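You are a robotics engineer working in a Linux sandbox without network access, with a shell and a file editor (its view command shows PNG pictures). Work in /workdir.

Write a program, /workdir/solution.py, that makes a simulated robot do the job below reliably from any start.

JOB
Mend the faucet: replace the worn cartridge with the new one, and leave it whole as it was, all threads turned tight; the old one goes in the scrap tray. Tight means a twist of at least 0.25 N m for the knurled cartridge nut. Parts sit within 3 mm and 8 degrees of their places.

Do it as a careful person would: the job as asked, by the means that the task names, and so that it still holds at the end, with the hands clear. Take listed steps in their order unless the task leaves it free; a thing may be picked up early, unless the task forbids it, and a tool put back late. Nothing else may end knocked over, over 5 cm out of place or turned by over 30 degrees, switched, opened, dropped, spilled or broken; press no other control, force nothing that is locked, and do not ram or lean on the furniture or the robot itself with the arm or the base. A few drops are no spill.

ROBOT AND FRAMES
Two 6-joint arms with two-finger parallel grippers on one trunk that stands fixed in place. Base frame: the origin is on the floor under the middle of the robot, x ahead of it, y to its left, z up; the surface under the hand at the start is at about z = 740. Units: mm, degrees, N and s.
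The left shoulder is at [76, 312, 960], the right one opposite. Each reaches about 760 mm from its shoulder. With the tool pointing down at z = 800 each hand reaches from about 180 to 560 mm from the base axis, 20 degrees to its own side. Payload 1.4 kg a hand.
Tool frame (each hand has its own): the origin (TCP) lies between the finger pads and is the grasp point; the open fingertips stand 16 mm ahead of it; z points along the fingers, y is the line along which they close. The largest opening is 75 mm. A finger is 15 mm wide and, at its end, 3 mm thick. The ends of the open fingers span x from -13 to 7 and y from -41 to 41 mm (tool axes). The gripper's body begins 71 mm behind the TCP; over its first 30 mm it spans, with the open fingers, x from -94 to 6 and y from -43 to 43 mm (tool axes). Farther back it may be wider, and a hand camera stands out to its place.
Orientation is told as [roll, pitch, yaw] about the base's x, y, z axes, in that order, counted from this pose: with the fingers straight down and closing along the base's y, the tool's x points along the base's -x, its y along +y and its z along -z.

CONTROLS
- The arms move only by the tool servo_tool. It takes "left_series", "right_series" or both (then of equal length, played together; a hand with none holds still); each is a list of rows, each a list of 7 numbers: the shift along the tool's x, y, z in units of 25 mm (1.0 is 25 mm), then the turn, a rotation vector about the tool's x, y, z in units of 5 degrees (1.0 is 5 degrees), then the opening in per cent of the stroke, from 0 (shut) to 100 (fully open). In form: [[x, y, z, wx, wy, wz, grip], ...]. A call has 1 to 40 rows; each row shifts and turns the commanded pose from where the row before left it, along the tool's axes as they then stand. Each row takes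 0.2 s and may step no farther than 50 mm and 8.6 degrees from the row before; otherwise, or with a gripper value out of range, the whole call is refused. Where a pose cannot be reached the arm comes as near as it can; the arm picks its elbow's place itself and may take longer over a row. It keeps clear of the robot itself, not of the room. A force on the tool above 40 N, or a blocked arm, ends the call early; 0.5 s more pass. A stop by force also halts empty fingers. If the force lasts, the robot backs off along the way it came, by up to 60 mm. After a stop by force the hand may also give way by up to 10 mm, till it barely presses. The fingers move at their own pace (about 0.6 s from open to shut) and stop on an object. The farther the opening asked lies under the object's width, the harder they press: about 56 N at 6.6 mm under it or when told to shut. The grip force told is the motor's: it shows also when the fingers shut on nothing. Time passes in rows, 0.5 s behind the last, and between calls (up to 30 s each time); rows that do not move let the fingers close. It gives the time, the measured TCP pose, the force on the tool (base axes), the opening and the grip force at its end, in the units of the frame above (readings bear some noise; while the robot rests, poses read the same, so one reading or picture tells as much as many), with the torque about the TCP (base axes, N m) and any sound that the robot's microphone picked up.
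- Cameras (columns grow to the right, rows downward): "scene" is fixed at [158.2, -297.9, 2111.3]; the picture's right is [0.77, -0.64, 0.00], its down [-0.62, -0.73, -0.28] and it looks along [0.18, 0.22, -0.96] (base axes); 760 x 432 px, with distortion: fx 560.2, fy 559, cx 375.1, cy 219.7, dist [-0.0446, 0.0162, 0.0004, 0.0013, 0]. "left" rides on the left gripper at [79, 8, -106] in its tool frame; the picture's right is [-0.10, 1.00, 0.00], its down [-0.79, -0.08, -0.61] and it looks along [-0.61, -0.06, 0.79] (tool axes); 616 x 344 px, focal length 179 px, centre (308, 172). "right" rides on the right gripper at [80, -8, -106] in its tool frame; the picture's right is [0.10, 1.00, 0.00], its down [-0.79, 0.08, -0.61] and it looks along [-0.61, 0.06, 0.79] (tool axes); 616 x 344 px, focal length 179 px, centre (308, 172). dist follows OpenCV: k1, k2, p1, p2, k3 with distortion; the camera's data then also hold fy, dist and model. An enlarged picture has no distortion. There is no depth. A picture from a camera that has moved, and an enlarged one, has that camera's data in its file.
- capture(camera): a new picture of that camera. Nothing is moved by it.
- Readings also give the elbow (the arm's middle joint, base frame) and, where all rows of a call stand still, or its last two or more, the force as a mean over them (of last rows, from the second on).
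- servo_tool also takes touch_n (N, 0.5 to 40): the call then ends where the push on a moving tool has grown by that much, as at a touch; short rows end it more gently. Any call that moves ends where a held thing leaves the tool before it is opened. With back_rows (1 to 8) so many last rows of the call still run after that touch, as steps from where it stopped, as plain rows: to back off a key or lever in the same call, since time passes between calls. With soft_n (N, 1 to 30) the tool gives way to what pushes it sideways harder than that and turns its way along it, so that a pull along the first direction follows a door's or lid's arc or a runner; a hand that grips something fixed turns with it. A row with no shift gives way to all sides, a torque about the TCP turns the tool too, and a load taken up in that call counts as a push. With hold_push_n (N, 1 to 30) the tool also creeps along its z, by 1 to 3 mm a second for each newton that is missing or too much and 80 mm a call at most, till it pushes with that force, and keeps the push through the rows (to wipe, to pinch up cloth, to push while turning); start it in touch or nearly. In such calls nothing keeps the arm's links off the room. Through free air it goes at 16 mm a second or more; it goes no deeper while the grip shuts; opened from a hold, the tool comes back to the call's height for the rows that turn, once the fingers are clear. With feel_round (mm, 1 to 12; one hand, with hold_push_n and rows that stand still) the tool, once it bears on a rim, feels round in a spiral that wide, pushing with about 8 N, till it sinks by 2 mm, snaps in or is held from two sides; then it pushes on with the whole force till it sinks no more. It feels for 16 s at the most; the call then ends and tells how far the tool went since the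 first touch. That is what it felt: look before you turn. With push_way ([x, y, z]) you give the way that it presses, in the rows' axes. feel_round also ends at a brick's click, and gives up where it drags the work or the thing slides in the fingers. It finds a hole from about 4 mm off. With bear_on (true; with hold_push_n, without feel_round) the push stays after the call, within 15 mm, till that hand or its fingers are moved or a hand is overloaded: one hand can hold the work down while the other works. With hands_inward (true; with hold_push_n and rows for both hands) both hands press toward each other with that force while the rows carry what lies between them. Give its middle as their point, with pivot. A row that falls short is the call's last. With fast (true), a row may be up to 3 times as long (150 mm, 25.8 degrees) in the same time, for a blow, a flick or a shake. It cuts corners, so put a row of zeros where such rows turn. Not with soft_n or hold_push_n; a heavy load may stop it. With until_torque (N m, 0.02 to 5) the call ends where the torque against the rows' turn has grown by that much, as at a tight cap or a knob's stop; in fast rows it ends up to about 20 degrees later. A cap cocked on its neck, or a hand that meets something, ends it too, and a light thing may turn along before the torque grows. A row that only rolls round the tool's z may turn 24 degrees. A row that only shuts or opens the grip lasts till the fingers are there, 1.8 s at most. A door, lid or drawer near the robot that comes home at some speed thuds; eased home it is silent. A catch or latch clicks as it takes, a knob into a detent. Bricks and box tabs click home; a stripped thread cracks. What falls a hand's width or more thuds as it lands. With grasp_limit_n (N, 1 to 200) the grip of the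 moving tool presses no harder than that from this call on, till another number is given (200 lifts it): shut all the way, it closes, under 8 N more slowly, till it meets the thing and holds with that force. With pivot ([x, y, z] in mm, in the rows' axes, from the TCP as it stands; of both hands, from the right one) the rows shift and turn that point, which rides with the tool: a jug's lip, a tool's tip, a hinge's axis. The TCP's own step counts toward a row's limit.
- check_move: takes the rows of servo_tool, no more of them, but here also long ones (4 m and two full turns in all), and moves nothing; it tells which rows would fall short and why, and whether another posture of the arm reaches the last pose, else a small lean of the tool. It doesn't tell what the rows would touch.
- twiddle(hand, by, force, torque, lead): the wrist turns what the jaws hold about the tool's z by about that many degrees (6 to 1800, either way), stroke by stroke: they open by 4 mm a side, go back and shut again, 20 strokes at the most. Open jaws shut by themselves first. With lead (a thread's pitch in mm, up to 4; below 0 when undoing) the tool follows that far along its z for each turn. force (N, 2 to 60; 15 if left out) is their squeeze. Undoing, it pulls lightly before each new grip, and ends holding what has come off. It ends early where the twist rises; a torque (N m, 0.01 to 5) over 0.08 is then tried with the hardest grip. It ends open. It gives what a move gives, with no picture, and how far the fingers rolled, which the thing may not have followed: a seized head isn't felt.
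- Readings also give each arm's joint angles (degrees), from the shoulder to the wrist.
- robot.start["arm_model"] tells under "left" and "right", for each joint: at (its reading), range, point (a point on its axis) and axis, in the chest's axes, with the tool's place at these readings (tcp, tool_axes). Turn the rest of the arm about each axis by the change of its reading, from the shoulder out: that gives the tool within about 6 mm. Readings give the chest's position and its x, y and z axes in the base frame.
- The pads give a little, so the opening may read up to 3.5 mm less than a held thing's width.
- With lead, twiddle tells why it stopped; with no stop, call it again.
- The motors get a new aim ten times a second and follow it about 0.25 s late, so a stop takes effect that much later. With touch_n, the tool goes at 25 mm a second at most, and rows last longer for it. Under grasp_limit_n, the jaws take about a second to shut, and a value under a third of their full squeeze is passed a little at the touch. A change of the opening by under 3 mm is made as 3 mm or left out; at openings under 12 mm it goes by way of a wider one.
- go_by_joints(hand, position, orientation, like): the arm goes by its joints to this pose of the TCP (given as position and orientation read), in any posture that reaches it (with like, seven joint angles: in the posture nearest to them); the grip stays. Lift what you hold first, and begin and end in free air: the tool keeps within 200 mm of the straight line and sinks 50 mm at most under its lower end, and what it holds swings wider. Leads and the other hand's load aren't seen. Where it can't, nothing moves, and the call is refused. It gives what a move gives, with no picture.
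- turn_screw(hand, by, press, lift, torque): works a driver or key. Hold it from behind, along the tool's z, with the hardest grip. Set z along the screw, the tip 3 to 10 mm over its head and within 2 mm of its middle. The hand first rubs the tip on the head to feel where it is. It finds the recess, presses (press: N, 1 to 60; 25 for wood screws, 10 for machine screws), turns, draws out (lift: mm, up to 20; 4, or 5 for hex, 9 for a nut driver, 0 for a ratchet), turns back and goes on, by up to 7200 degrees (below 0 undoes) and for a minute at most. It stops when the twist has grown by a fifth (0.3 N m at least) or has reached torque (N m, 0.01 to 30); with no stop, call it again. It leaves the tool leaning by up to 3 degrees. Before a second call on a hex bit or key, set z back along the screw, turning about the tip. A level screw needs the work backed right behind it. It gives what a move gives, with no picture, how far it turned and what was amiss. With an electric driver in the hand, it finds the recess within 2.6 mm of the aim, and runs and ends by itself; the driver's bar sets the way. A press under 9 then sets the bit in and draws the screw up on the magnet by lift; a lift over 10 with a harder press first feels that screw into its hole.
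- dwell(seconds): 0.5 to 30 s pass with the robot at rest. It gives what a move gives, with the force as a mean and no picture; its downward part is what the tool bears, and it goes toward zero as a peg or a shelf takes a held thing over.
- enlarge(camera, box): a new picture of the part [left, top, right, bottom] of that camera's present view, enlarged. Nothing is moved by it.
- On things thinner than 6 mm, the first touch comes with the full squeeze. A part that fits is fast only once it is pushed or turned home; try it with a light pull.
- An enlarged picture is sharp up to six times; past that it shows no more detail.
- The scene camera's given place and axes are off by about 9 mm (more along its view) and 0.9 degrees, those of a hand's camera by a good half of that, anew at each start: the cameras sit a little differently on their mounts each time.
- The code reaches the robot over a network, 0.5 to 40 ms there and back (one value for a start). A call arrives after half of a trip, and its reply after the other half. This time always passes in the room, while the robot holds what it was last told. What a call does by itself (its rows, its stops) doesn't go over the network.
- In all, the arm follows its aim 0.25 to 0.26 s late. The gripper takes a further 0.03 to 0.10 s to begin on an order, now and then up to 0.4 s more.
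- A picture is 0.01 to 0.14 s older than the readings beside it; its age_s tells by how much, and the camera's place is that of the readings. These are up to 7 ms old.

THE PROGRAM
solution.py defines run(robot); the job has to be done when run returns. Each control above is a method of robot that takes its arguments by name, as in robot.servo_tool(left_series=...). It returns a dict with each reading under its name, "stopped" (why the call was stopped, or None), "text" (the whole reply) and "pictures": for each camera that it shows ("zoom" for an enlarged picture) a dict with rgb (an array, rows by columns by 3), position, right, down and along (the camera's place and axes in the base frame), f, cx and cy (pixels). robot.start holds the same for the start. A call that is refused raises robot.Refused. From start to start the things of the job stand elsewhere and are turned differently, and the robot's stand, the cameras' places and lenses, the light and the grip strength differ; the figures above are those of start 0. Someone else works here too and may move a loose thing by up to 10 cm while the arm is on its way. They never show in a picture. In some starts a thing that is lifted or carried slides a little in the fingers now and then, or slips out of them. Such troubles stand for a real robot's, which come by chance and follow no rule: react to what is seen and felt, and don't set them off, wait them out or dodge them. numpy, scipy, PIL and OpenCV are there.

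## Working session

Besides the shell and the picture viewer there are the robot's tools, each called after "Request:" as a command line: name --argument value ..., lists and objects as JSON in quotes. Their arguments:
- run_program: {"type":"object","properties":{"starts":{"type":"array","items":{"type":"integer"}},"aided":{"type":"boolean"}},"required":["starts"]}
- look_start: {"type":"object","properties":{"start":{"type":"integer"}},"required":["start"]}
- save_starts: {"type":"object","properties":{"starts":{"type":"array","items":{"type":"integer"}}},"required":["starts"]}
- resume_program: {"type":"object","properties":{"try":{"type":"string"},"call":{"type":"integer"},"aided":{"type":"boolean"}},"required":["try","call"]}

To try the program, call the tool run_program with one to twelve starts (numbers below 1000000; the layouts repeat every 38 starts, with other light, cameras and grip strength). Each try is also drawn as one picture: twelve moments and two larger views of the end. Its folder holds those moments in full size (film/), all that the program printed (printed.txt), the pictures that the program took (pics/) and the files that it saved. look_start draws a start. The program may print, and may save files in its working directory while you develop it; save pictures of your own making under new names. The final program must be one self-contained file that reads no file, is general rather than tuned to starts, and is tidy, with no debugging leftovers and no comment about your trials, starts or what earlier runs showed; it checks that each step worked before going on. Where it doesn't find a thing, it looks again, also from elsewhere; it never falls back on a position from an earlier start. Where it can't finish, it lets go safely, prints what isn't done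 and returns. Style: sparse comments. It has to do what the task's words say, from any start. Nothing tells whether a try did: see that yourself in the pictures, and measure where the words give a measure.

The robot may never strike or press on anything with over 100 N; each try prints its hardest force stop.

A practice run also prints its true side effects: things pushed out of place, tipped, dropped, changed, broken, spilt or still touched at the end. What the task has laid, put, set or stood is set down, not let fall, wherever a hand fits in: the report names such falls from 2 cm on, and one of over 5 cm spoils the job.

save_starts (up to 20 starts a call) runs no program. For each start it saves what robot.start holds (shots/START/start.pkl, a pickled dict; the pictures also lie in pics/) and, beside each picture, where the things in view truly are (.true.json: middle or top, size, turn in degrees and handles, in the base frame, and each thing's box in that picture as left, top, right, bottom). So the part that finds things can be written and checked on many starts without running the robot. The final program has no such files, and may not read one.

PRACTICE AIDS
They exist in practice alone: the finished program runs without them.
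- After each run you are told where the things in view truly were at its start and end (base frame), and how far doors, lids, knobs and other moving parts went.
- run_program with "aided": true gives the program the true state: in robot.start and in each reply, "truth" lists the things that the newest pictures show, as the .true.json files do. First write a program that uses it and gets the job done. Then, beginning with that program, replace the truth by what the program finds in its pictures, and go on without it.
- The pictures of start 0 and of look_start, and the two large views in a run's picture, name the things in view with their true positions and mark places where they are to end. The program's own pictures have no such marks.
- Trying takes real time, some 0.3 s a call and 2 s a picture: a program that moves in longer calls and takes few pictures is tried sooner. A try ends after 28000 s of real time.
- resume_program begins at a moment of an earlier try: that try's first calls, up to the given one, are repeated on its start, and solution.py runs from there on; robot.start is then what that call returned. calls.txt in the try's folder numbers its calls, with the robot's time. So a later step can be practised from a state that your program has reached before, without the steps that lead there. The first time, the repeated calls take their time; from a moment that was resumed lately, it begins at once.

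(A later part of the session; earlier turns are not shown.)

View /workdir/runs/047_start27/film.png

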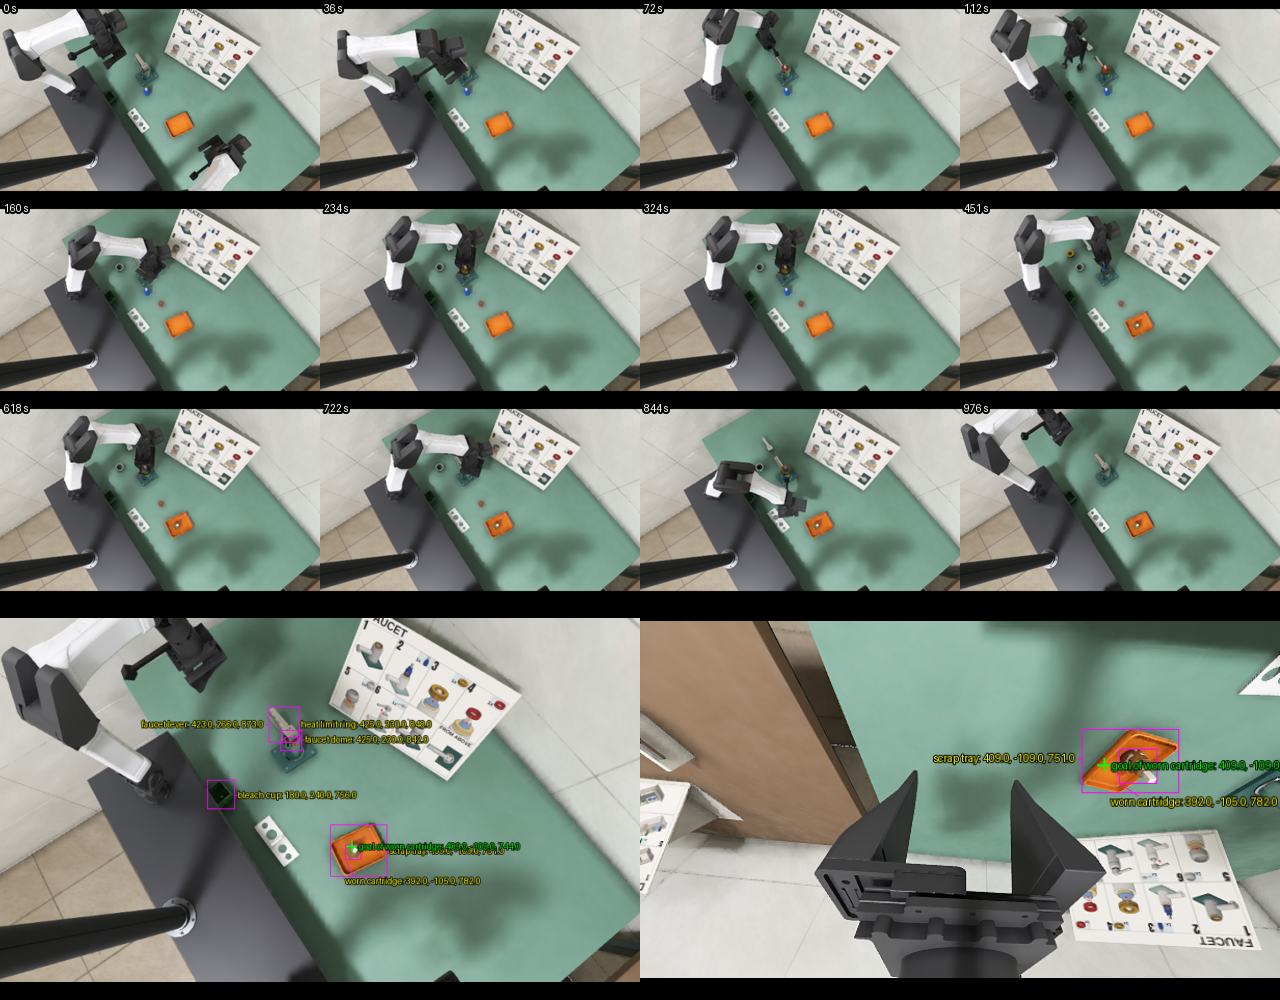

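```bash
cd /workdir && wc -l src/*.py && cat dev/build.sh && cat src/a_geom.py src/b_vision.py
```

```text
  224 src/a_geom.py
  170 src/b_vision.py
  111 src/c_parts.py
   58 src/d_chain.py
  254 src/e_arm.py
  435 src/f_bench.py
  464 src/g_job.py
 1716 total
#!/bin/sh
# build.sh [dev [STEPS [MODE]]]
cd /workdir
cat src/a_geom.py src/b_vision.py src/c_parts.py src/d_chain.py src/e_arm.py src/f_bench.py src/g_job.py > solution.py
if [ "$1" = dev ]; then echo "STEPS = ${2:-99}; MODE = '$3'" >> solution.py; cat dev/hooks.py >> solution.py; fi
python3 -m py_compile solution.py && wc -l solution.py
"""Mend the faucet: take it apart, swap the cartridge, and put it together again.

Lengths are in mm and angles in degrees; poses are 4 x 4 matrices.
"""
import itertools
from collections import namedtuple
from contextlib import contextmanager, suppress
from functools import partial

import cv2
import numpy as np
from scipy.spatial.transform import Rotation

TABLE = 740.0
UP = np.array([0.0, 0.0, 1.0])
TOOL_DOWN = np.diag([-1.0, 1.0, -1.0])


class Trouble(Exception):
    """A step that could not be done."""


# ---------------------------------------------------------------- poses

def rot(vector):
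    return cv2.Rodrigues(np.radians(np.asarray(vector, float)))[0]


def pose(place=(0, 0, 0), turn=(0, 0, 0)):
    T = np.eye(4)
    T[:3, :3] = turn if np.ndim(turn) == 2 else rot(turn)
    T[:3, 3] = place
    return T


def inv(T):
    return pose(-T[:3, :3].T @ T[:3, 3], T[:3, :3].T)


def apply(T, points):
    return np.asarray(points, float) @ T[:3, :3].T + T[:3, 3]


def between(A, B):
    """Shift and rotation vector that lead from A to B, in the axes of A."""
    D = inv(A) @ B
    return np.r_[D[:3, 3], Rotation.from_matrix(D[:3, :3]).as_rotvec(degrees=True)]


def stepped(T, step):
    return T @ pose(step[:3], step[3:])


def shifted(T, by):
    return pose(by) @ T


def raised(T, by):
    return shifted(T, UP * by)


def spun(T, point, angle):
    """T turned about the vertical through a point."""
    return upright(point, angle) @ pose(-np.asarray(point)) @ T


def upright(place, yaw=0.0):
    return pose(place, (0, 0, yaw))


def yaw_of(T):
    return float(np.degrees(np.arctan2(T[1, 0] - T[0, 1], T[0, 0] + T[1, 1])))


def tilt_of(T):
    return float(np.degrees(np.arccos(np.clip(T[2, 2], -1, 1))))


def wrap(angle, period=360.0):
    return (angle + period / 2) % period - period / 2


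def norm(v):
    return float(np.linalg.norm(v))


def padded(points, margin):
    return np.vstack([points + step * margin for step in (*np.eye(3), *-np.eye(3))])


def spread(*sigmas):
    return np.diag(np.square(np.array(sigmas, float)))


def jacobian(pose_at, count):
    """How a pose moves, in its own axes, with each of the numbers it depends on."""
    base = pose_at(np.zeros(count))
    return np.transpose([between(base, pose_at(e * 0.01)) for e in np.eye(count)]) * 100


def eased(length):
    """Fractions of a way, for steps of at most 1 that begin and end gently."""
    for count in itertools.count(max(1, int(length))):
        middles = np.arange(count) + 0.5
        steps = np.minimum(1, np.minimum(middles, count - middles) / 2.5)
        if steps.sum() >= length:
            return np.cumsum(steps) / steps.sum()


def tool_at(place, yaw, tilt=0.0):
    """The tool pointing down, turned about the vertical and leant about the line the fingers close on."""
    return upright(place, yaw) @ pose(turn=TOOL_DOWN @ rot((0, tilt, 0)))


# ---------------------------------------------------------------- shapes

def line(a, b, weight, gap=2.0):
    """Edge samples as rows: point, tangent, weight."""
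    a, b = np.array(a, float), np.array(b, float)
    n = max(2, int(norm(b - a) / gap))
    points = a + np.outer((np.arange(n) + 0.5) / n, b - a)
    return np.c_[points, np.tile((b - a) / norm(b - a), (n, 1)), np.full(n, weight)]


def circle(radius, z, weight, x=0.0, y=0.0):
    n = max(12, int(radius * 2.6))
    a = np.arange(n) * 2 * np.pi / n
    c, s = np.cos(a), np.sin(a)
    return np.c_[x + radius * c, y + radius * s, np.full(n, z), -s, c, 0 * a, np.full(n, weight)]


class Round:
    """A turned solid. Its outline and its bore are lists of (radius, z, weight of that edge)."""

    def __init__(self, outline, bore=(), sides=1.0, at=np.eye(4)):
        self.outline, self.bore = np.array(outline, float), np.array(bore, float).reshape(-1, 3)
        self.sides, self.at, self.back = sides, at, inv(at)
        rims = [circle(*rim) for rim in [*outline, *bore] if rim[2]]
        self.rims = np.vstack(rims) if rims else np.zeros((0, 7))

    def edges(self, eye):
        eye = apply(self.back, eye)
        found = [self.rims]
        for (r0, z0, _), (r1, z1, _) in zip(self.outline, self.outline[1:]):
            if z1 - z0 < 3 or not self.sides:
                continue
            cosine = (r0 + (r1 - r0) * (eye[2] - z0) / (z1 - z0)) / max(norm(eye[:2]), 1e-6)
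            for side in (-1, 1) if abs(cosine) < 0.95 else ():
                a = np.arctan2(eye[1], eye[0]) + side * np.arccos(cosine)
                c, s = np.cos(a), np.sin(a)
                found.append(line((r0 * c, r0 * s, z0), (r1 * c, r1 * s, z1), self.sides, 2.5))
        e = np.vstack(found)
        return np.c_[apply(self.at, e[:, :3]), e[:, 3:6] @ self.at[:3, :3].T, e[:, 6]]

    def contains(self, points, skin=0.25):
        p = apply(self.back, points)
        r, z = np.hypot(p[..., 0], p[..., 1]), p[..., 2]
        low, high = self.outline[0, 1] + skin, self.outline[-1, 1] - skin
        inside = (z > low) & (z < high) & (r < np.interp(z + skin, self.outline[:, 1], self.outline[:, 0]) - skin)
        if len(self.bore):
            inside &= r > np.interp(z, self.bore[:, 1], self.bore[:, 0]) + skin
        return inside


class Block:
    """A box, with weights for its bottom, upright and top edges."""

    def __init__(self, low, high, weights, gap=2.0):
        self.low, self.high = np.array(low, float), np.array(high, float)
        (x0, y0, z0), (x1, y1, z1) = low, high
        ring = [(x0, y0), (x1, y0), (x1, y1), (x0, y1)]
        found = [np.zeros((0, 7))]
        for a, b in zip(ring, ring[1:] + ring[:1]):
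            ends = [((*a, z0), (*b, z0)), ((*a, z0), (*a, z1)), ((*a, z1), (*b, z1))]
            found += [line(*end, weight, gap) for end, weight in zip(ends, weights) if weight]
        self.lines = np.vstack(found)

    def edges(self, eye):
        return self.lines

    def contains(self, points, skin=0.25):
        return np.all((points > self.low + skin) & (points < self.high - skin), axis=-1)


class Marks:
    """Edges that are drawn on a surface."""

    def __init__(self, *samples):
        self.lines = np.vstack(samples)

    def edges(self, eye):
        return self.lines

    def contains(self, points, skin=0.25):
        return np.zeros(points.shape[:-1], bool)


class Placed:
    """A piece of a shape, set at a pose within a larger shape."""

    def __init__(self, piece, at):
        self.piece, self.at, self.back = piece, at, inv(at)

    def edges(self, eye):
        e = self.piece.edges(apply(self.back, eye))
        return np.c_[apply(self.at, e[:, :3]), e[:, 3:6] @ self.at[:3, :3].T, e[:, 6]]

    def contains(self, points, skin=0.25):
        return self.piece.contains(apply(self.back, points), skin)


def hidden(points, eye, solids):
    """Which points are hidden from the eye by the solids, given as (shape, pose)."""
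    rays = eye - points
    rays /= np.linalg.norm(rays, axis=1)[:, None]
    steps = np.r_[0.7, 1.3, 2:30:1.5, 30:170:3.5]
    samples = points[:, None] + rays[:, None] * steps[:, None]
    blocked = np.zeros(len(points), bool)
    for shape, T in solids:
        local = apply(inv(T), samples)
        for piece in shape:
            blocked |= piece.contains(local).any(axis=1)
    return blocked


# ---------------------------------------------------------------- fitting shapes to pictures

Fit = namedtuple('Fit', 'T cov match count score', defaults=(0.0, 0.0, -1.0))


# Greenness and warmth, as differences from the table's.
PALETTE = [
    ('table', 0, 0), ('table', 0.01, -0.09), ('table', 0, 0.2), ('teal', 0.06, -0.27), ('teal', 0.13, -0.45),
    ('grey', -0.16, 0.12), ('grey', -0.2, -0.15), ('green', 0.3, 0), ('blue', -0.18, -0.9), ('red', -0.55, 1.2),
    ('brown', -0.06, 0.75), ('yellow', 0.2, 1.3), ('yellow', 0, 1.6)]


def camera_pose(shot):
    return pose(shot['position'], Rotation.from_matrix(np.transpose([shot['right'], shot['down'], shot['along']])).as_matrix())


class Picture:
    """A picture with its edges and colours. Points are given in the camera's axes."""

    def __init__(self, shot):
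        self.rgb = np.asarray(shot['rgb'])[..., :3].astype(np.float32)
        self.f, self.centre = float(shot['f']), np.array([shot['cx'], shot['cy']], float) - 0.5
        self.size = np.array(self.rgb.shape[1::-1])
        self.covered = np.zeros(self.rgb.shape[:2], np.uint8)
        smooth = cv2.GaussianBlur(16 * np.sqrt(self.rgb * (130 / max(np.median(self.rgb[..., 1]), 30)) + 8), (0, 0), 0.9)
        gx, gy = (cv2.Sobel(smooth, cv2.CV_32F, *d) / 8 for d in ((1, 0), (0, 1)))
        self.tensor = np.dstack([(gx * gx).sum(2), (gx * gy).sum(2), (gy * gy).sum(2)])
        self.maps = {}
        r, g, b = np.log(cv2.GaussianBlur(self.rgb, (0, 0), 0.8) + 10).transpose(2, 0, 1)
        self.hues, self.table_hue = np.dstack([g - (r + b) / 2, r - b]), np.zeros(2)

    def project(self, points):
        return self.centre + self.f * points[..., :2] / np.maximum(points[..., 2:], 1.0)

    def rays(self, pixels):
        flat = (np.asarray(pixels, float) - self.centre) / self.f
        return np.concatenate([flat, np.ones_like(flat[..., :1])], axis=-1)

    def shows(self, pixels, border=3):
        inside = np.all((pixels >= border) & (pixels < self.size - 1 - border), axis=-1)
        return inside & (self.at(self.covered, pixels) == 0)

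    def at(self, image, pixels):
        u = np.clip(np.rint(pixels), 0, self.size - 1).astype(int)
        return image[u[..., 1], u[..., 0]]

    def colours(self, points):
        """The name of the colour seen at each point; empty where the picture doesn't show it."""
        pixels = self.project(points)
        hues = self.at(self.hues, pixels) - self.table_hue
        gaps = [4 * (hues[..., 0] - green) ** 2 + (hues[..., 1] - warm) ** 2 for _, green, warm in PALETTE]
        names = np.array([name for name, _, _ in PALETTE])[np.argmin(gaps, axis=0)]
        return np.where(self.shows(pixels, 1) & (points[..., 2] > 1), names, '')

    def cover(self, corners):
        cv2.fillConvexPoly(self.covered, cv2.convexHull(np.rint(self.project(corners).clip(-9999, 9999)).astype(np.int32)), 1)

    def edge_map(self, blur):
        """Edge strength for eight directions of the normal, spread over `blur` pixels."""
        if blur not in self.maps:
            xx, xy, yy = self.tensor.transpose(2, 0, 1)
            strength = np.sqrt(np.hypot(xx - yy, 2 * xy))
            strength = np.clip(strength - 0.6 * cv2.blur(strength, (9, 9)) - 0.5, 0, None)
            strength = strength / (strength + 2.5) * (self.covered == 0)
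            twice = np.arctan2(2 * xy, xx - yy)
            disc = cv2.getStructuringElement(cv2.MORPH_ELLIPSE, (blur | 1, blur | 1))
            layers = [strength * np.clip(np.cos(twice - k * np.pi / 4), 0, 1) ** 3 for k in range(8)]
            self.maps[blur] = np.array([cv2.GaussianBlur(cv2.dilate(layer.astype(np.float32), disc), (0, 0), blur / 2.5)
                                        for layer in layers])
        return self.maps[blur]

    def edges_along(self, pixels, normals, reach):
        """Offsets and strengths of the edges met along each normal."""
        steps = np.arange(-reach - 1, reach + 1.1, 0.5)
        at = (pixels[:, None] + normals[:, None] * steps[:, None]).astype(np.float32)
        t = cv2.remap(self.tensor, at[..., 0], at[..., 1], cv2.INTER_LINEAR, borderMode=cv2.BORDER_REPLICATE)
        nx, ny = normals[:, :1], normals[:, 1:]
        across = t[..., 0] * nx * nx + 2 * t[..., 1] * nx * ny + t[..., 2] * ny * ny
        g = np.sqrt(np.clip(across, 0, None))
        clean = across > 5 * (t[..., 0] + t[..., 2] - across)
        left, mid, right = g[:, :-4], g[:, 2:-2], g[:, 4:]
        peak = (mid >= g[:, 1:-3]) & (mid > g[:, 3:-1]) & clean[:, 2:-2] & (mid > 1.0)
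        offsets = steps[2:-2] + np.clip(0.5 * (right - left) / np.maximum(2 * mid - left - right, 1e-3), -0.5, 0.5)
        return offsets, peak * (mid - 1.0) / (mid + 3.0)


def outline(picture, shape, T, others=()):
    """The visible edge samples of a shape at T; `others` are (shape, pose) that may hide it."""
    back = inv(T)
    e = np.vstack([piece.edges(back[:3, 3]) for piece in shape])
    e = e[picture.shows(picture.project(apply(T, e[:, :3])))]
    return e[~hidden(e[:, :3], back[:3, 3], [(shape, np.eye(4))] + [(s, back @ S) for s, S in others])]


def linearised(picture, e, T):
    """Pixels and normals of edge samples, and how the pixels move with a step of T."""
    p = apply(T, e[:, :3])
    pixels = picture.project(p)
    by_point = np.zeros((len(p), 2, 3))
    by_point[:, 0, 0] = by_point[:, 1, 1] = 1
    by_point[:, :, 2] = -p[:, :2] / p[:, 2:]
    by_shift = by_point * (picture.f / p[:, 2, None, None]) @ T[:3, :3]
    along = np.einsum('nij,nj->ni', by_shift, e[:, 3:6])
    normals = along[:, ::-1] * (1, -1) / (np.linalg.norm(along, axis=1)[:, None] + 1e-9)
    return pixels, normals, np.concatenate([by_shift, np.radians(np.cross(e[:, None, :3], by_shift))], axis=2)


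def guesses(picture, e, T, cov, keep):
    """Poses within the spread `cov` round T at which the edges roughly fit."""
    e = e[np.linspace(0, len(e) - 1, min(len(e), 220)).astype(int)]
    pixels, normals, J = linearised(picture, e, T)
    layer = np.rint(np.arctan2(normals[:, 1], normals[:, 0]) / (np.pi / 8)).astype(int) % 8
    root = np.linalg.cholesky(cov + 1e-6 * np.eye(6))
    sway, axes = np.linalg.eigh(root.T @ np.einsum('nia,nib->ab', J, J) @ root / len(e))
    sway = np.sqrt(np.clip(sway, 1e-9, None))
    blur = next((b for b in (2, 3, 5, 8) if np.prod(np.maximum(1, 2.5 * sway / b)) < 500), 12)
    draws = np.random.default_rng(0).standard_normal((6, 6000)).T * 1.3

    def scores(z, blur):
        u = pixels + (J.reshape(-1, 6) @ (root @ axes @ z.T)).T.reshape(len(z), -1, 2)
        u = np.clip(np.rint(u), 0, picture.size - 1).astype(int)
        fit = picture.edge_map(blur)[layer, u[..., 1], u[..., 0]] @ e[:, 6] / e[:, 6].sum()
        return fit * np.exp(-0.012 * (z * z).sum(1))

    z = draws * np.minimum(1, sway / blur)
    ranked, found = z[np.argsort(-scores(z, blur))[:400]], []
    while len(ranked) and len(found) < keep:
        best = ranked[0]
        ranked = ranked[np.linalg.norm((ranked - best) * sway, axis=1) > 2.5 * blur]
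        for fine in (blur, max(2, blur // 2), 2):
            z = np.vstack([best, best + draws[:300] * np.minimum(0.5, 0.7 * fine / sway)])
            best = z[np.argmax(scores(z, fine))]
        found.append(stepped(T, root @ axes @ best))
    return found


def refine(picture, shape, T, prior, cov, others=()):
    """Pull the shape from T onto the picture's edges, held by the prior pose with its spread."""
    hold = np.linalg.inv(cov + 1e-6 * np.eye(6))
    for widths in ((3.0, 3.0, 2.0), (2.0, 1.4, 1.4), (1.0, 1.0, 1.0)):
        e = outline(picture, shape, T, others)
        if len(e) < 12:
            return Fit(T, cov)
        pixels, normals, J = linearised(picture, e, T)
        A = np.einsum('ni,nia->na', normals, J)
        offsets, strength = picture.edges_along(pixels, normals, int(3 * widths[0]) + 1)
        away, step = between(prior, T), np.zeros(6)
        for width in widths:
            pull = strength * np.exp(-0.5 * ((offsets - (A @ step)[:, None]) / width) ** 2)
            total = pull.sum(1)
            aim = (pull * offsets).sum(1) / (total + 1e-9)
            met = total / (total + 0.15)
            weight = e[:, 6] * met / (2.5 * width) ** 2
            info = A.T @ (A * weight[:, None]) + hold
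            step = np.linalg.solve(info, A.T @ (weight * aim) - hold @ away)
        T = stepped(T, step)
    return Fit(T, np.linalg.inv(info), float(met @ e[:, 6] / e[:, 6].sum()), float(met @ e[:, 6]))


def locate(picture, shape, prior, cov, others=(), keep=3):
    """The best fit of a shape near the prior pose, which is in the camera's axes."""
    best, e = Fit(prior, cov), outline(picture, shape, prior, others)
    for T in guesses(picture, e, prior, cov, keep) if len(e) >= 12 else ():
        fit = refine(picture, shape, T, prior, cov, others)
        away = between(prior, fit.T)
        score = min(fit.match, fit.count / e[:, 6].sum()) - 0.002 * away @ np.linalg.solve(cov + 1e-6 * np.eye(6), away)
        if score > best.score:
            best = fit._replace(score=score)
    return best
```

```bash
cd /workdir && cat src/c_parts.py src/d_chain.py
```

```text
# ---------------------------------------------------------------- the faucet and its parts
# Each has its origin in the middle of its foot; spout, lug and blade point along its y.

BODY = [
    Block((-55, -42, 0), (55, 42, 8.2), (0.3, 0, 1), 3),
    Marks(*[circle(3.6, 9.6, 2, x, y) for x in (-45.05, 45.05) for y in (-32.2, 32.2)]),
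    Round([(30.1, 9.3, 0.5), (30.1, 11.3, 0), (26.8, 11.31, 0.7), (26.8, 85.65, 1)], sides=0.4),
    Round([(20.5, 86, 0.3), (20.5, 95.7, 1)], [(17.9, 86, 0), (17.9, 95.7, 1)]),
    Round([(12, 20, 0), (12, 114, 0.2)], sides=0.2, at=pose((0, 0, 44.5), (-80, 0, 0)))]
STEM = Block((-4.9, -4.9, 54.1), (4.9, 4.9, 75.7), (1, 1, 1), 1.3)
BARREL = Round([(17.5, 0, 1), (17.5, 7.1, 1), (17.5, 35.1, 1), (16.5, 35.8, 0.3), (12, 35.81, 0.5), (12, 53, 1), (11, 54.1, 0.5)])
LUG = Block((-2.5, 17, 26), (2.5, 19.9, 34.9), (1, 1, 1), 1.2)
RING = [Round([(16.55, 0, 1), (16.55, 10.55, 1)], [(12.6, 0, 1), (12.6, 10.55, 1)])]
NUT = [Round([(23.85, 0, 0.7), (23.85, 14.7, 1)], [(20.6, 0, 0.5), (20.6, 11.4, 0), (12.4, 11.5, 1), (12.4, 14.7, 1)])]
DOME = [Round([(26.85, 0, 0.5), (26.85, 20.3, 0.7), (21.3, 32, 1.5)], [(24.7, 0, 0.5), (24.7, 20.3, 0), (17.9, 32, 1.5)], sides=0.5)]
LEVER = [
    Block((-15, -15, 0), (15, 15, 16.6), (1, 0.7, 0.5)),
    Block((-14.2, -14.2, 16.6), (14.2, 14.2, 23.3), (0, 0, 0.8)),
    Block((-7.6, 15, 18), (7.6, 86, 22.5), (0.4, 0, 0.6), 3),
    Marks(*[circle(2.45, 23.6, 2, x, 6.7) for x in (-4.05, 4.05)])]
TRAY = [Block(low, high, (0.5, 0, 1), 4) for low, high in [
    ((-50, -53, 0), (-46, 53, 22)), ((46, -53, 0), (50, 53, 22)), ((-38, -65, 0), (38, -61, 22)), ((-38, 61, 0), (38, 65, 22))]]
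TRAY.append(Block((-46, -61, 0), (46, 61, 4), (0, 0, 0)))
PITCH, THREAD = 1.5, 6.0


class Thing:
    """Something that stands on the table, or on another thing.

    It shows from above as a patch of `colour` and `area`; `turns` are the ways it may lie along that patch.
    A fit of its shape that scores `sure` leaves no doubt.
    """

    def __init__(self, name, shape, colour, area, level, turns=(0,), sure=0.52):
        self.name, self.shape, self.colour, self.area, self.level, self.turns, self.sure = name, shape, colour, area, level, turns, sure
        self.pieces = [edges[:, :3] for edges in (piece.edges(np.array([300.0, 0, 0])) for piece in shape) if len(edges)]
        self.points = np.vstack(self.pieces)[::3]
        self.base, self.at, self.seen_by, self.flat, self.fallen = None, None, None, True, False

    @property
    def T(self):
        return self.at if self.base is None else self.base.T @ self.at

    def put(self, T, seen_by=None):
        self.at, self.seen_by = upright((*T[:2, 3], TABLE), yaw_of(T)), seen_by

    def lies(self, place, yaw):
        """The poses that it may have, standing where its patch is."""
        return [upright((*place, TABLE), yaw + turn) for turn in self.turns]

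    def tumbled(self, place, yaw):
        return []


class Part(Thing):
    """A part of the faucet.

    The fingers read `width` on it and reach down to `tips` above its foot. Its foot sits at `seat` above the
    table, begins to fit closely at `mouth`, within `capture` of the axis, and is off the faucet at `clear`.
    `tumbles` are the turns that lead to its other ways of lying. `makeshifts` are further grasps, for the table only.
    """

    def __init__(self, *looks, width, tips, seat, mouth, capture, tumbles, clear=138, lean=0,
                 yaws=range(-180, 180, 15), tilts=(0, -5, -10, -15, -20, -30, -40), makeshifts=()):
        super().__init__(*looks)
        self.width, self.tips, self.seat, self.mouth, self.capture = width, tips, seat, mouth, capture
        self.tumbles, self.clear, self.lean, self.opening = tumbles, clear, lean, min(75, width + 22)
        self.grasps = np.array([self.grasp(*way) for way in [*itertools.product(yaws, tilts), *makeshifts]])
        self.makeshift = np.arange(len(self.grasps)) >= len(yaws) * len(tilts)

    def grasp(self, yaw, tilt, higher=0):
        """The tool's pose in the part's axes."""
        lean = np.radians(tilt)
        lowest = 8 * np.cos(lean) + max(-10 * np.sin(lean), 4 * np.sin(lean))
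        return tool_at((0, 0, self.tips + higher + lowest), yaw, tilt) @ pose((3, 0, -8))

    def put(self, T, seen_by=None):
        """Note that it lies loose at T; if that is nearly flat on the table, it lies exactly so."""
        off, hinge = wrap(tilt_of(T), 90), np.cross(T[:3, 2], UP)
        levelled = pose(T[:3, 3], rot(off * hinge / max(norm(hinge), 1e-9)) @ T[:3, :3])
        gap = apply(levelled, self.points)[:, 2].min() - TABLE
        self.flat = abs(off) < 6 and abs(gap) < 3.5
        self.base, self.at, self.seen_by, self.fallen = None, raised(levelled, -gap) if self.flat else T, seen_by, False

    def lose(self, T):
        """Note that it was last known at T, and may now lie in any way."""
        self.base, self.at, self.seen_by, self.fallen = None, T, None, True

    def resting(self, turn):
        """Its pose after a turn, with its middle over the origin and its lowest point on that."""
        points = apply(pose(turn=turn), self.points)
        return pose(-np.r_[(points.min(0) + points.max(0))[:2] / 2, points[:, 2].min()], turn)

    @property
    def lie(self):
        """The way to set it down: as it lies if that is flat on its side or top, else upright."""
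        return self.resting(self.T[:3, :3]) if self.flat and tilt_of(self.T) > 45 else np.eye(4)

    def lies(self, place, yaw):
        if len(self.turns) == 1:
            yaw = yaw_of(self.T)
        return [T @ self.resting((0, 0, 0)) for T in super().lies(place, yaw)]

    def tumbled(self, place, yaw):
        return [upright((*place, TABLE), yaw + step) @ self.resting(turn) for turn in self.tumbles for step in range(0, 360, 30)]


def cartridge(name, colour):
    return Part(name, [BARREL, STEM, LUG], colour, 1300, 28, (0, 22, 45, 67), width=22.7, tips=39.5, seat=62, mouth=96,
                capture=1.5, tumbles=[(90, 0, 0), (85, -35, 35)], clear=96, tilts=(0, -10, -20, -30, -40, -50, -60, -90, -110, 40, 50, 90, 110))


# ---------------------------------------------------------------- the arms

def about(axis, angles):
    return Rotation.from_rotvec(np.radians(angles)[:, None] * axis).as_matrix()


def angle_about(axis, a, b):
    return np.degrees(np.arctan2(np.cross(a, b) @ axis, (a * b).sum(-1) - (a @ axis) * (b @ axis)))


class Chain:
    """An arm's kinematics, for many poses at once: a swivel, three parallel hinges and a wrist."""

    def __init__(self, model, chest):
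        moving = [i for i, (low, high) in enumerate(model['range']) if high > low]
        self.at, self.range = np.array(model['at'])[moving], np.array(model['range'], float)[moving]
        self.points = apply(chest, np.array(model['point'])[moving])
        self.axes = np.array(model['axis'])[moving] @ chest[:3, :3].T
        self.axes /= np.linalg.norm(self.axes, axis=1)[:, None]
        self.tool = chest @ pose(model['tcp'], Rotation.from_matrix(np.transpose(model['tool_axes'])).as_matrix())
        self.wrist = self.points[5] + self.axes[5] * ((self.points[4] - self.points[5]) @ self.axes[5])
        upper, lower = np.diff(self.points[1:4], axis=0)
        self.straight = self.at[2] - angle_about(self.axes[1], upper, lower)
        self.range[2, 0] = max(self.range[2, 0], self.straight + 10)

    def poses(self, joints):
        T = np.tile(self.tool, (len(joints), 1, 1))
        for i in range(5, -1, -1):
            R = about(self.axes[i], joints[:, i] - self.at[i])
            T[:, :3, 3] -= self.points[i]
            T[:, :3] = R @ T[:, :3]
            T[:, :3, 3] += self.points[i]
        return T

    def joints(self, poses, errors=0.0):
        """Joint angles with the elbow up, less their errors, and by how many degrees they keep off their limits."""
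        (swivel, hinge, _, _, side, roll), (base, shoulder, elbow, fore) = self.axes, self.points[:4]
        turn = poses[:, :3, :3] @ self.tool[:3, :3].T
        wrist = poses[:, :3, 3] + turn @ (self.wrist - self.tool[:3, 3]) - base
        aside = np.degrees(np.arcsin((self.wrist - base) @ hinge / np.linalg.norm(wrist[:, :2], axis=1).clip(1)))
        q0 = angle_about(swivel, np.cross(hinge, UP), wrist) - aside * (swivel @ UP)
        back = about(swivel, -q0)
        turn, wrist = back @ turn, np.einsum('nij,nj->ni', back, wrist) + base
        along, lean = turn @ roll, np.cross(side, roll) @ hinge
        q4 = np.degrees(np.arcsin(np.clip(along @ hinge, -1, 1)) - np.arcsin(roll @ hinge)) * np.sign(lean)
        leant = about(side, q4)
        pitch = angle_about(hinge, leant @ roll, along)
        q5 = angle_about(roll, hinge @ turn, hinge @ leant)
        reach = wrist - about(hinge, pitch) @ (self.wrist - fore) - shoulder
        upper, lower = norm(np.cross(hinge, elbow - shoulder)), norm(np.cross(hinge, fore - elbow))
        bend = (np.square(np.cross(hinge, reach)).sum(1) - upper ** 2 - lower ** 2) / (2 * upper * lower)
        q2 = np.degrees(np.arccos(np.clip(bend, -1, 1))) + self.straight - self.at[2]
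        q1 = angle_about(hinge, elbow - shoulder + about(hinge, q2) @ (fore - elbow), reach)
        q = wrap(self.at + np.c_[q0, q1, q2, pitch - q1 - q2, q4, q5] - errors)
        spare = np.minimum(q - self.range[:, 0], self.range[:, 1] - q).min(1)
        return q, np.minimum(spare, (0.985 - abs(bend)) * 43)
```

```bash
cd /workdir && cat src/e_arm.py
```

```text
def finger_edges(width):
    found = []
    for s in (-1, 1):
        y = s * (width / 2 + np.array([0, 0.6, 1.6, 1.8, 3.4, 7.5, 22.2]))
        found += [line((5.62, y[4], 13), (5.86, y[5], -10.84), 1, 1), line((5.86, y[5], -10.84), (5.96, y[6], -46), 1, 1.5),
                  line((4, y[0], 16.81), (-7, y[0], 15.58), 1, 1), line((-10, y[0] - 0.3 * s, 11.14), (-45, y[3], -27.28), 1, 1.5),
                  line((6.29, y[1], 15.52), (6.29, y[2], 15.52), 3, 0.3)]
    return [Marks(*found)]


def hand_points(width):
    """Points on the fingers, the gripper's body, the wrist and the camera, in the tool's axes."""
    found = [Block((-94, -43, -101), (6, 43, -71), (1, 1, 0), 16).lines, Block((-100, -55, -200), (15, 55, -101), (1, 0, 1), 25).lines,
             Block((15, -20, -125), (100, 20, -88), (0, 0, 1), 14).lines, *[line((x, -43, -71), (x, 43, -71), 1, 16) for x in (-70, -45, -20)]]
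    points = [samples[:, :3] for samples in found]
    for z, back, thick in (16, -7, 3), (8, -13, 4.5), (-3, -23, 6.5), (-14, -33, 9), (-27, -45, 14), (-42, -58, 21), (-56, -71, 28):
        points += [np.array([(7, 0, z), (7, thick, z), (back / 2, thick / 2, z), (back, 1, z)]) * (1, s, 1) + (0, s * width / 2, 0)
                   for s in (-1, 1)]
    return np.vstack(points)


ROW = np.array([25.0, 25, 25, 5, 5, 5])
LOOKOUTS = [(290, 430, 0, -10), (310, 190, 0, -10), (280, -50, -20, -15)]
STIFFNESS = np.radians([80, 80, 80, 10, 10, 10])
# How far the command has to lead each joint against friction, going down and going up.
PLAY = np.array([[-0.2, -0.95, -0.55, -0.35, -0.35, -0.33], [0.2, 0.6, 0.5, 0.3, 0.3, 0.25]])


class Errors:
    """A Kalman filter for how far things truly lie from where they are thought to be.

    Each arm has six lasting errors of its joints and six that change with its posture; the faucet's six come last.
    """

    def __init__(self):
        arm = [0.3, 0.3, 0.3, 2.8, 1.8, 2.8] + [0.3] * 6
        self.mean, self.cov = np.zeros(30), spread(*arm, *arm, *[0] * 6)

    def fade(self, which, share):
        keep = np.ones(30)
        keep[which] = share
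        self.mean = self.mean * keep
        self.cov = self.cov * np.outer(keep, keep) + np.diag((1 - keep ** 2) * 0.3 ** 2)

    def doubt(self, which):
        """Trust past sightings less, of the faucet and of one arm's wrist."""
        which = np.r_[which[3:6], 24, 25, 29]
        self.cov[which, which] += np.square([2, 2, 2, 4, 4, 3])

    def learn(self, sway, cov, step, cov_after):
        """Take in a sighting that moved a pose by `step` and narrowed its spread from `cov` to `cov_after`."""
        gain = self.cov @ sway.T @ np.linalg.inv(cov)
        self.mean = self.mean + gain @ step
        self.cov = self.cov - gain @ (cov - cov_after) @ gain.T


class Arm:
    """An arm with soft joints. It learns their friction, and how far they truly lie from their readings."""

    def __init__(self, robot, side, errors):
        start, sign = robot.start, 1 if side == 'left' else -1
        self.robot, self.side, self.lens = robot, side, start['pictures'][side]
        self.chain = Chain(start['arm_model'][side], pose(start['chest position'], np.transpose(start['chest axes'])))
        self.lookouts = [tool_at((x, y * sign, 990), yaw * sign, tilt) for x, y, yaw, tilt in LOOKOUTS]
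        self.home, ahead = self.chain.joints(np.array([self.lookouts[0], tool_at((450, 280 * sign, 850), 0)]))[0]
        # The robot is calibrated so that the wrist's errors leave the TCP in its place when the arm points ahead.
        self.trim = TOOL_DOWN @ jacobian(lambda step: self.chain.poses(ahead[None] + step)[0], 6)[:3] * (0, 0, 0, -1, -1, -1)
        self.errors, self.index = errors, np.arange(12) + 12 * (sign < 0)
        self.held, self.grasp, self.gripped, self.grip, self.heard = None, None, 0.0, 100.0, ''
        self.joints, self.play = self.chain.at, PLAY
        self.read(start)
        self.lose_track()
        self.camera = inv(self.reading) @ camera_pose(self.lens)

    def read(self, reply):
        name = self.side + '_'
        turn = Rotation.from_euler('xyz', reply[name + 'orientation'], degrees=True).as_matrix()
        self.reading = pose(reply[name + 'position'], turn @ TOOL_DOWN)
        self.width, self.elbow, self.stopped = reply[name + 'grip_width'], reply[name + 'elbow'], reply['stopped']
        self.twist = abs(self.reading[:3, 2] @ reply[name + 'torque'])
        self.heard += ''.join(line for line in reply['text'].splitlines() if line.startswith('heard'))
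        before, self.joints = self.joints, self.chain.joints(self.reading[None])[0][0]
        self.errors.fade(self.index[6:], np.exp(-abs(self.joints - before).sum() / 100))
        if self.stopped:
            self.lose_track()

    def lose_track(self):
        self.command, self.aim, self.lead = self.joints, self.joints, np.zeros(6)

    def true(self, joints, change=0.0):
        lasting, passing = np.split(self.errors.mean[self.index] + change, 2)
        return pose(self.trim @ lasting) @ self.chain.poses(np.atleast_2d(joints) + lasting + passing)

    def solve(self, tools):
        """The joint readings at which the tool truly has these poses, and how far both read and true joints keep off their limits."""
        tools, (lasting, passing) = np.reshape(tools, (-1, 4, 4)), np.split(self.errors.mean[self.index], 2)
        joints, spare = self.chain.joints(pose(-self.trim @ lasting) @ tools, lasting + passing)
        return joints, np.minimum(spare, self.chain.joints(tools)[1] + 1)

    def reach(self, tools):
        """Like `solve`, but where the wrist is at its limit the tool leans outward by a few degrees."""
        tools = np.reshape(tools, (-1, 4, 4))
        joints, spare = self.solve(tools)
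        hinge, leant = np.cross(tools[-1, :3, 3] - self.chain.points[0], UP), tools.copy()
        for _ in range(10 if spare.min() < 0.5 else 0):
            leant[:, :3, :3] = rot(0.5 * hinge / norm(hinge)) @ leant[:, :3, :3]
            other, more = self.solve(leant)
            better = (spare < 0.5) & (more > 0.5)
            joints[better], spare[better] = other[better], more[better]
        return joints, spare

    @property
    def tool(self):
        return self.true(self.joints)[0]

    @property
    def aimed(self):
        return self.true(self.aim)[0]

    @property
    def lag(self):
        return (self.aimed - self.tool)[:3, 3]

    @property
    def eye(self):
        return self.tool @ self.camera

    def drive(self, commands, **options):
        """Send joint angles as rows."""
        commands = np.clip(commands, *self.chain.range.T)
        poses, self.command = self.chain.poses(np.vstack([self.command, commands])), commands[-1]
        rows = [[*map(float, between(a, b) / ROW), self.grip] for a, b in zip(poses, poses[1:])]
        self.read(self.robot.servo_tool(**{self.side + '_series': rows}, **options))
        if self.held and (self.width < self.gripped - 5 or 'left the tool' in (self.stopped or '')):
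            self.note_slip()

    def hold(self, part, grasp):
        self.held, self.grasp, self.gripped = part, inv(grasp), self.width

    def note_slip(self):
        """The held part has either fallen, or hangs lower in the fingers by a narrower end."""
        part, T, self.held = self.held, self.tool @ self.grasp, None
        self.fingers(0)
        if self.width > 3:
            self.hold(part, inv(raised(T, -28)) @ self.tool)
            raise Trouble(f'the {part.name} slid in the fingers')
        part.lose(T)
        raise Trouble(f'the {part.name} slipped out of the fingers')

    def ramp(self, command, step=25.0):
        command = np.clip(command, *self.chain.range.T)
        way = between(*self.chain.poses(np.array([self.command, command])))
        self.drive([self.command + (command - self.command) * s for s in eased(max(norm(way[:3]) / step, norm(way[3:]) / 5))])

    def follow(self, path, free=True):
        """Lead the joints through `path`, a row each. A free move also shows how much they lag."""
        for first in range(0, len(path), 40):
            start, commands = self.joints, []
            for before, joints in zip([start, *path[first:]], path[first:first + 40]):
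                way = joints - before
                self.lead = np.where(abs(way) > 0.02, np.where(way > 0, self.play[1], self.play[0]), self.lead)
                commands.append(joints + self.lead)
            self.aim = joints
            self.drive(commands)
            if self.stopped:
                return
        if free:
            lag = np.clip(self.aim - self.joints, -0.6, 0.6) * (abs(self.joints - start) > 0.15)
            self.play = self.play + lag * np.where(self.play == self.lead, 0.35, 0.15) + 0.06 * (PLAY - self.play)

    def trace(self, tools, free=True, partly=False):
        path, spare = self.reach(tools)
        count = int(np.argmin(np.r_[spare > 0, False]))
        if count < len(path) and not partly:
            raise Trouble('the arm cannot reach that far')
        self.follow(path[:count] if count else [self.aim], free)

    def move(self, T, step=15.0, **options):
        """Go straight to T, by at most `step` a row."""
        start = self.aimed
        way = between(start, T)
        self.trace([stepped(start, way * s) for s in eased(max(norm(way[:3]) / step, norm(way[3:]) / 5))], **options)

    def rise(self, height, step=15.0, free=True):
        self.move(raised(self.aimed, height), step, free=free, partly=True)

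    def turn(self, point, angle, rise=0.0):
        """Turn about the vertical through a point, after a step up or down."""
        start = raised(self.aimed, rise)
        self.trace([start, *[spun(start, point, angle * s) for s in eased(abs(angle) / 7)]], free=False, partly=True)

    def settle(self, within):
        """Lead the joints on, or back, till the tool is within about that distance of its aim."""
        for count in range(7):
            if self.stopped or norm(self.lag) < within + 0.2 * count:
                return
            lag, slack = self.aim - self.joints, 0.75 ** (count + 1) * (self.play[1] - self.play[0])
            back = (lag > 0) != (self.lead > self.play.mean(0))
            self.lead = self.lead + (abs(lag) > 0.06) * (0.8 * lag.clip(-1, 1) + back * np.sign(lag) * slack)
            self.ramp(self.aim + self.lead, 4)

    def press(self, force):
        """Bear straight down with about that force."""
        tool = self.tool
        J = tool[:3, :3] @ jacobian(lambda step: self.true(self.joints + step)[0], 6)[:3]
        self.ramp(self.joints + self.play.mean(0) - force * np.degrees(J[2]) / 1000 / STIFFNESS, 5)

    def relax(self):
        """Stay where the hand is, and press on nothing."""
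        self.aim, self.lead = self.joints, self.play.mean(0)
        self.ramp(self.aim + self.lead)

    def fingers(self, width, squeeze=200):
        self.grip = min(100.0, width / 0.75)
        self.drive([self.command] * 2, grasp_limit_n=squeeze)

    def anchor(self):
        """Give the command afresh as a whole pose, since the sum of many rows drifts."""
        T = self.chain.poses(self.command[None])[0]
        angles = Rotation.from_matrix(T[:3, :3] @ TOOL_DOWN).as_euler('xyz', degrees=True)
        with suppress(self.robot.Refused):
            self.read(self.robot.go_by_joints(hand=self.side, position=T[:3, 3].tolist(), orientation=angles.tolist(),
                                              like=np.insert(self.joints, 2, 0).tolist()))

    def picture(self, points, most=5.0):
        """A picture that just holds these points of the room, enlarged by so much at most."""
        size = np.array(self.lens['rgb'].shape[1::-1], float)
        seen = apply(inv(self.eye), points)
        pixels = np.clip(self.lens['f'] * seen[:, :2] / seen[:, 2:].clip(10) + (self.lens['cx'], self.lens['cy']), 0, size)
        half = size / 2 * np.clip((np.ptp(pixels, axis=0) / size).max(), 1 / most, 1)
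        middle = np.clip((pixels.min(0) + pixels.max(0)) / 2, half, size - half)
        return Picture(self.robot.enlarge(camera=self.side, box=[*map(float, middle - half), *map(float, middle + half)])['pictures']['zoom'])

    def find_camera(self):
        """Tell from the fingers, in a wide and a close picture, how the camera sits on the hand. Returns whether that worked."""
        given = self.camera
        for margin, shift in (15, 10), (0, 3):
            picture = self.picture(padded(apply(self.tool, [(6, -62, -25), (6, 62, -25), (0, 0, 30)]), margin))
            prior = inv(pose(self.camera[:3, 3], given[:3, :3]))
            fit = locate(picture, finger_edges(self.width), prior, spread(shift, shift, shift, 0.35, 0.35, 0.35), keep=8)
            self.camera = inv(fit.T)
        if fit.match < 0.62:
            self.camera = given
        return self.camera is not given

    def cover_fingers(self, picture):
        back = inv(self.camera)
        for s in (-1, 1):
            for corners in ([(7, 3.5, 17), (6.5, 8.5, -10.5), (-33, 0, -10.5), (-8, -1, 16), (6, -1, 17.5)],
                            [(6.5, 8.5, -10.5), (6.5, 28, -56), (6.5, 28, -75), (-85, 2, -71), (-33, 0, -10.5)]):
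                picture.cover(apply(back, (np.array(corners) + (0, self.width / 2, 0)) * (1, s, 1)))
        picture.cover(apply(back, [(6.5, y, z) for y in (-70, 70) for z in (-60, -150)]))
```

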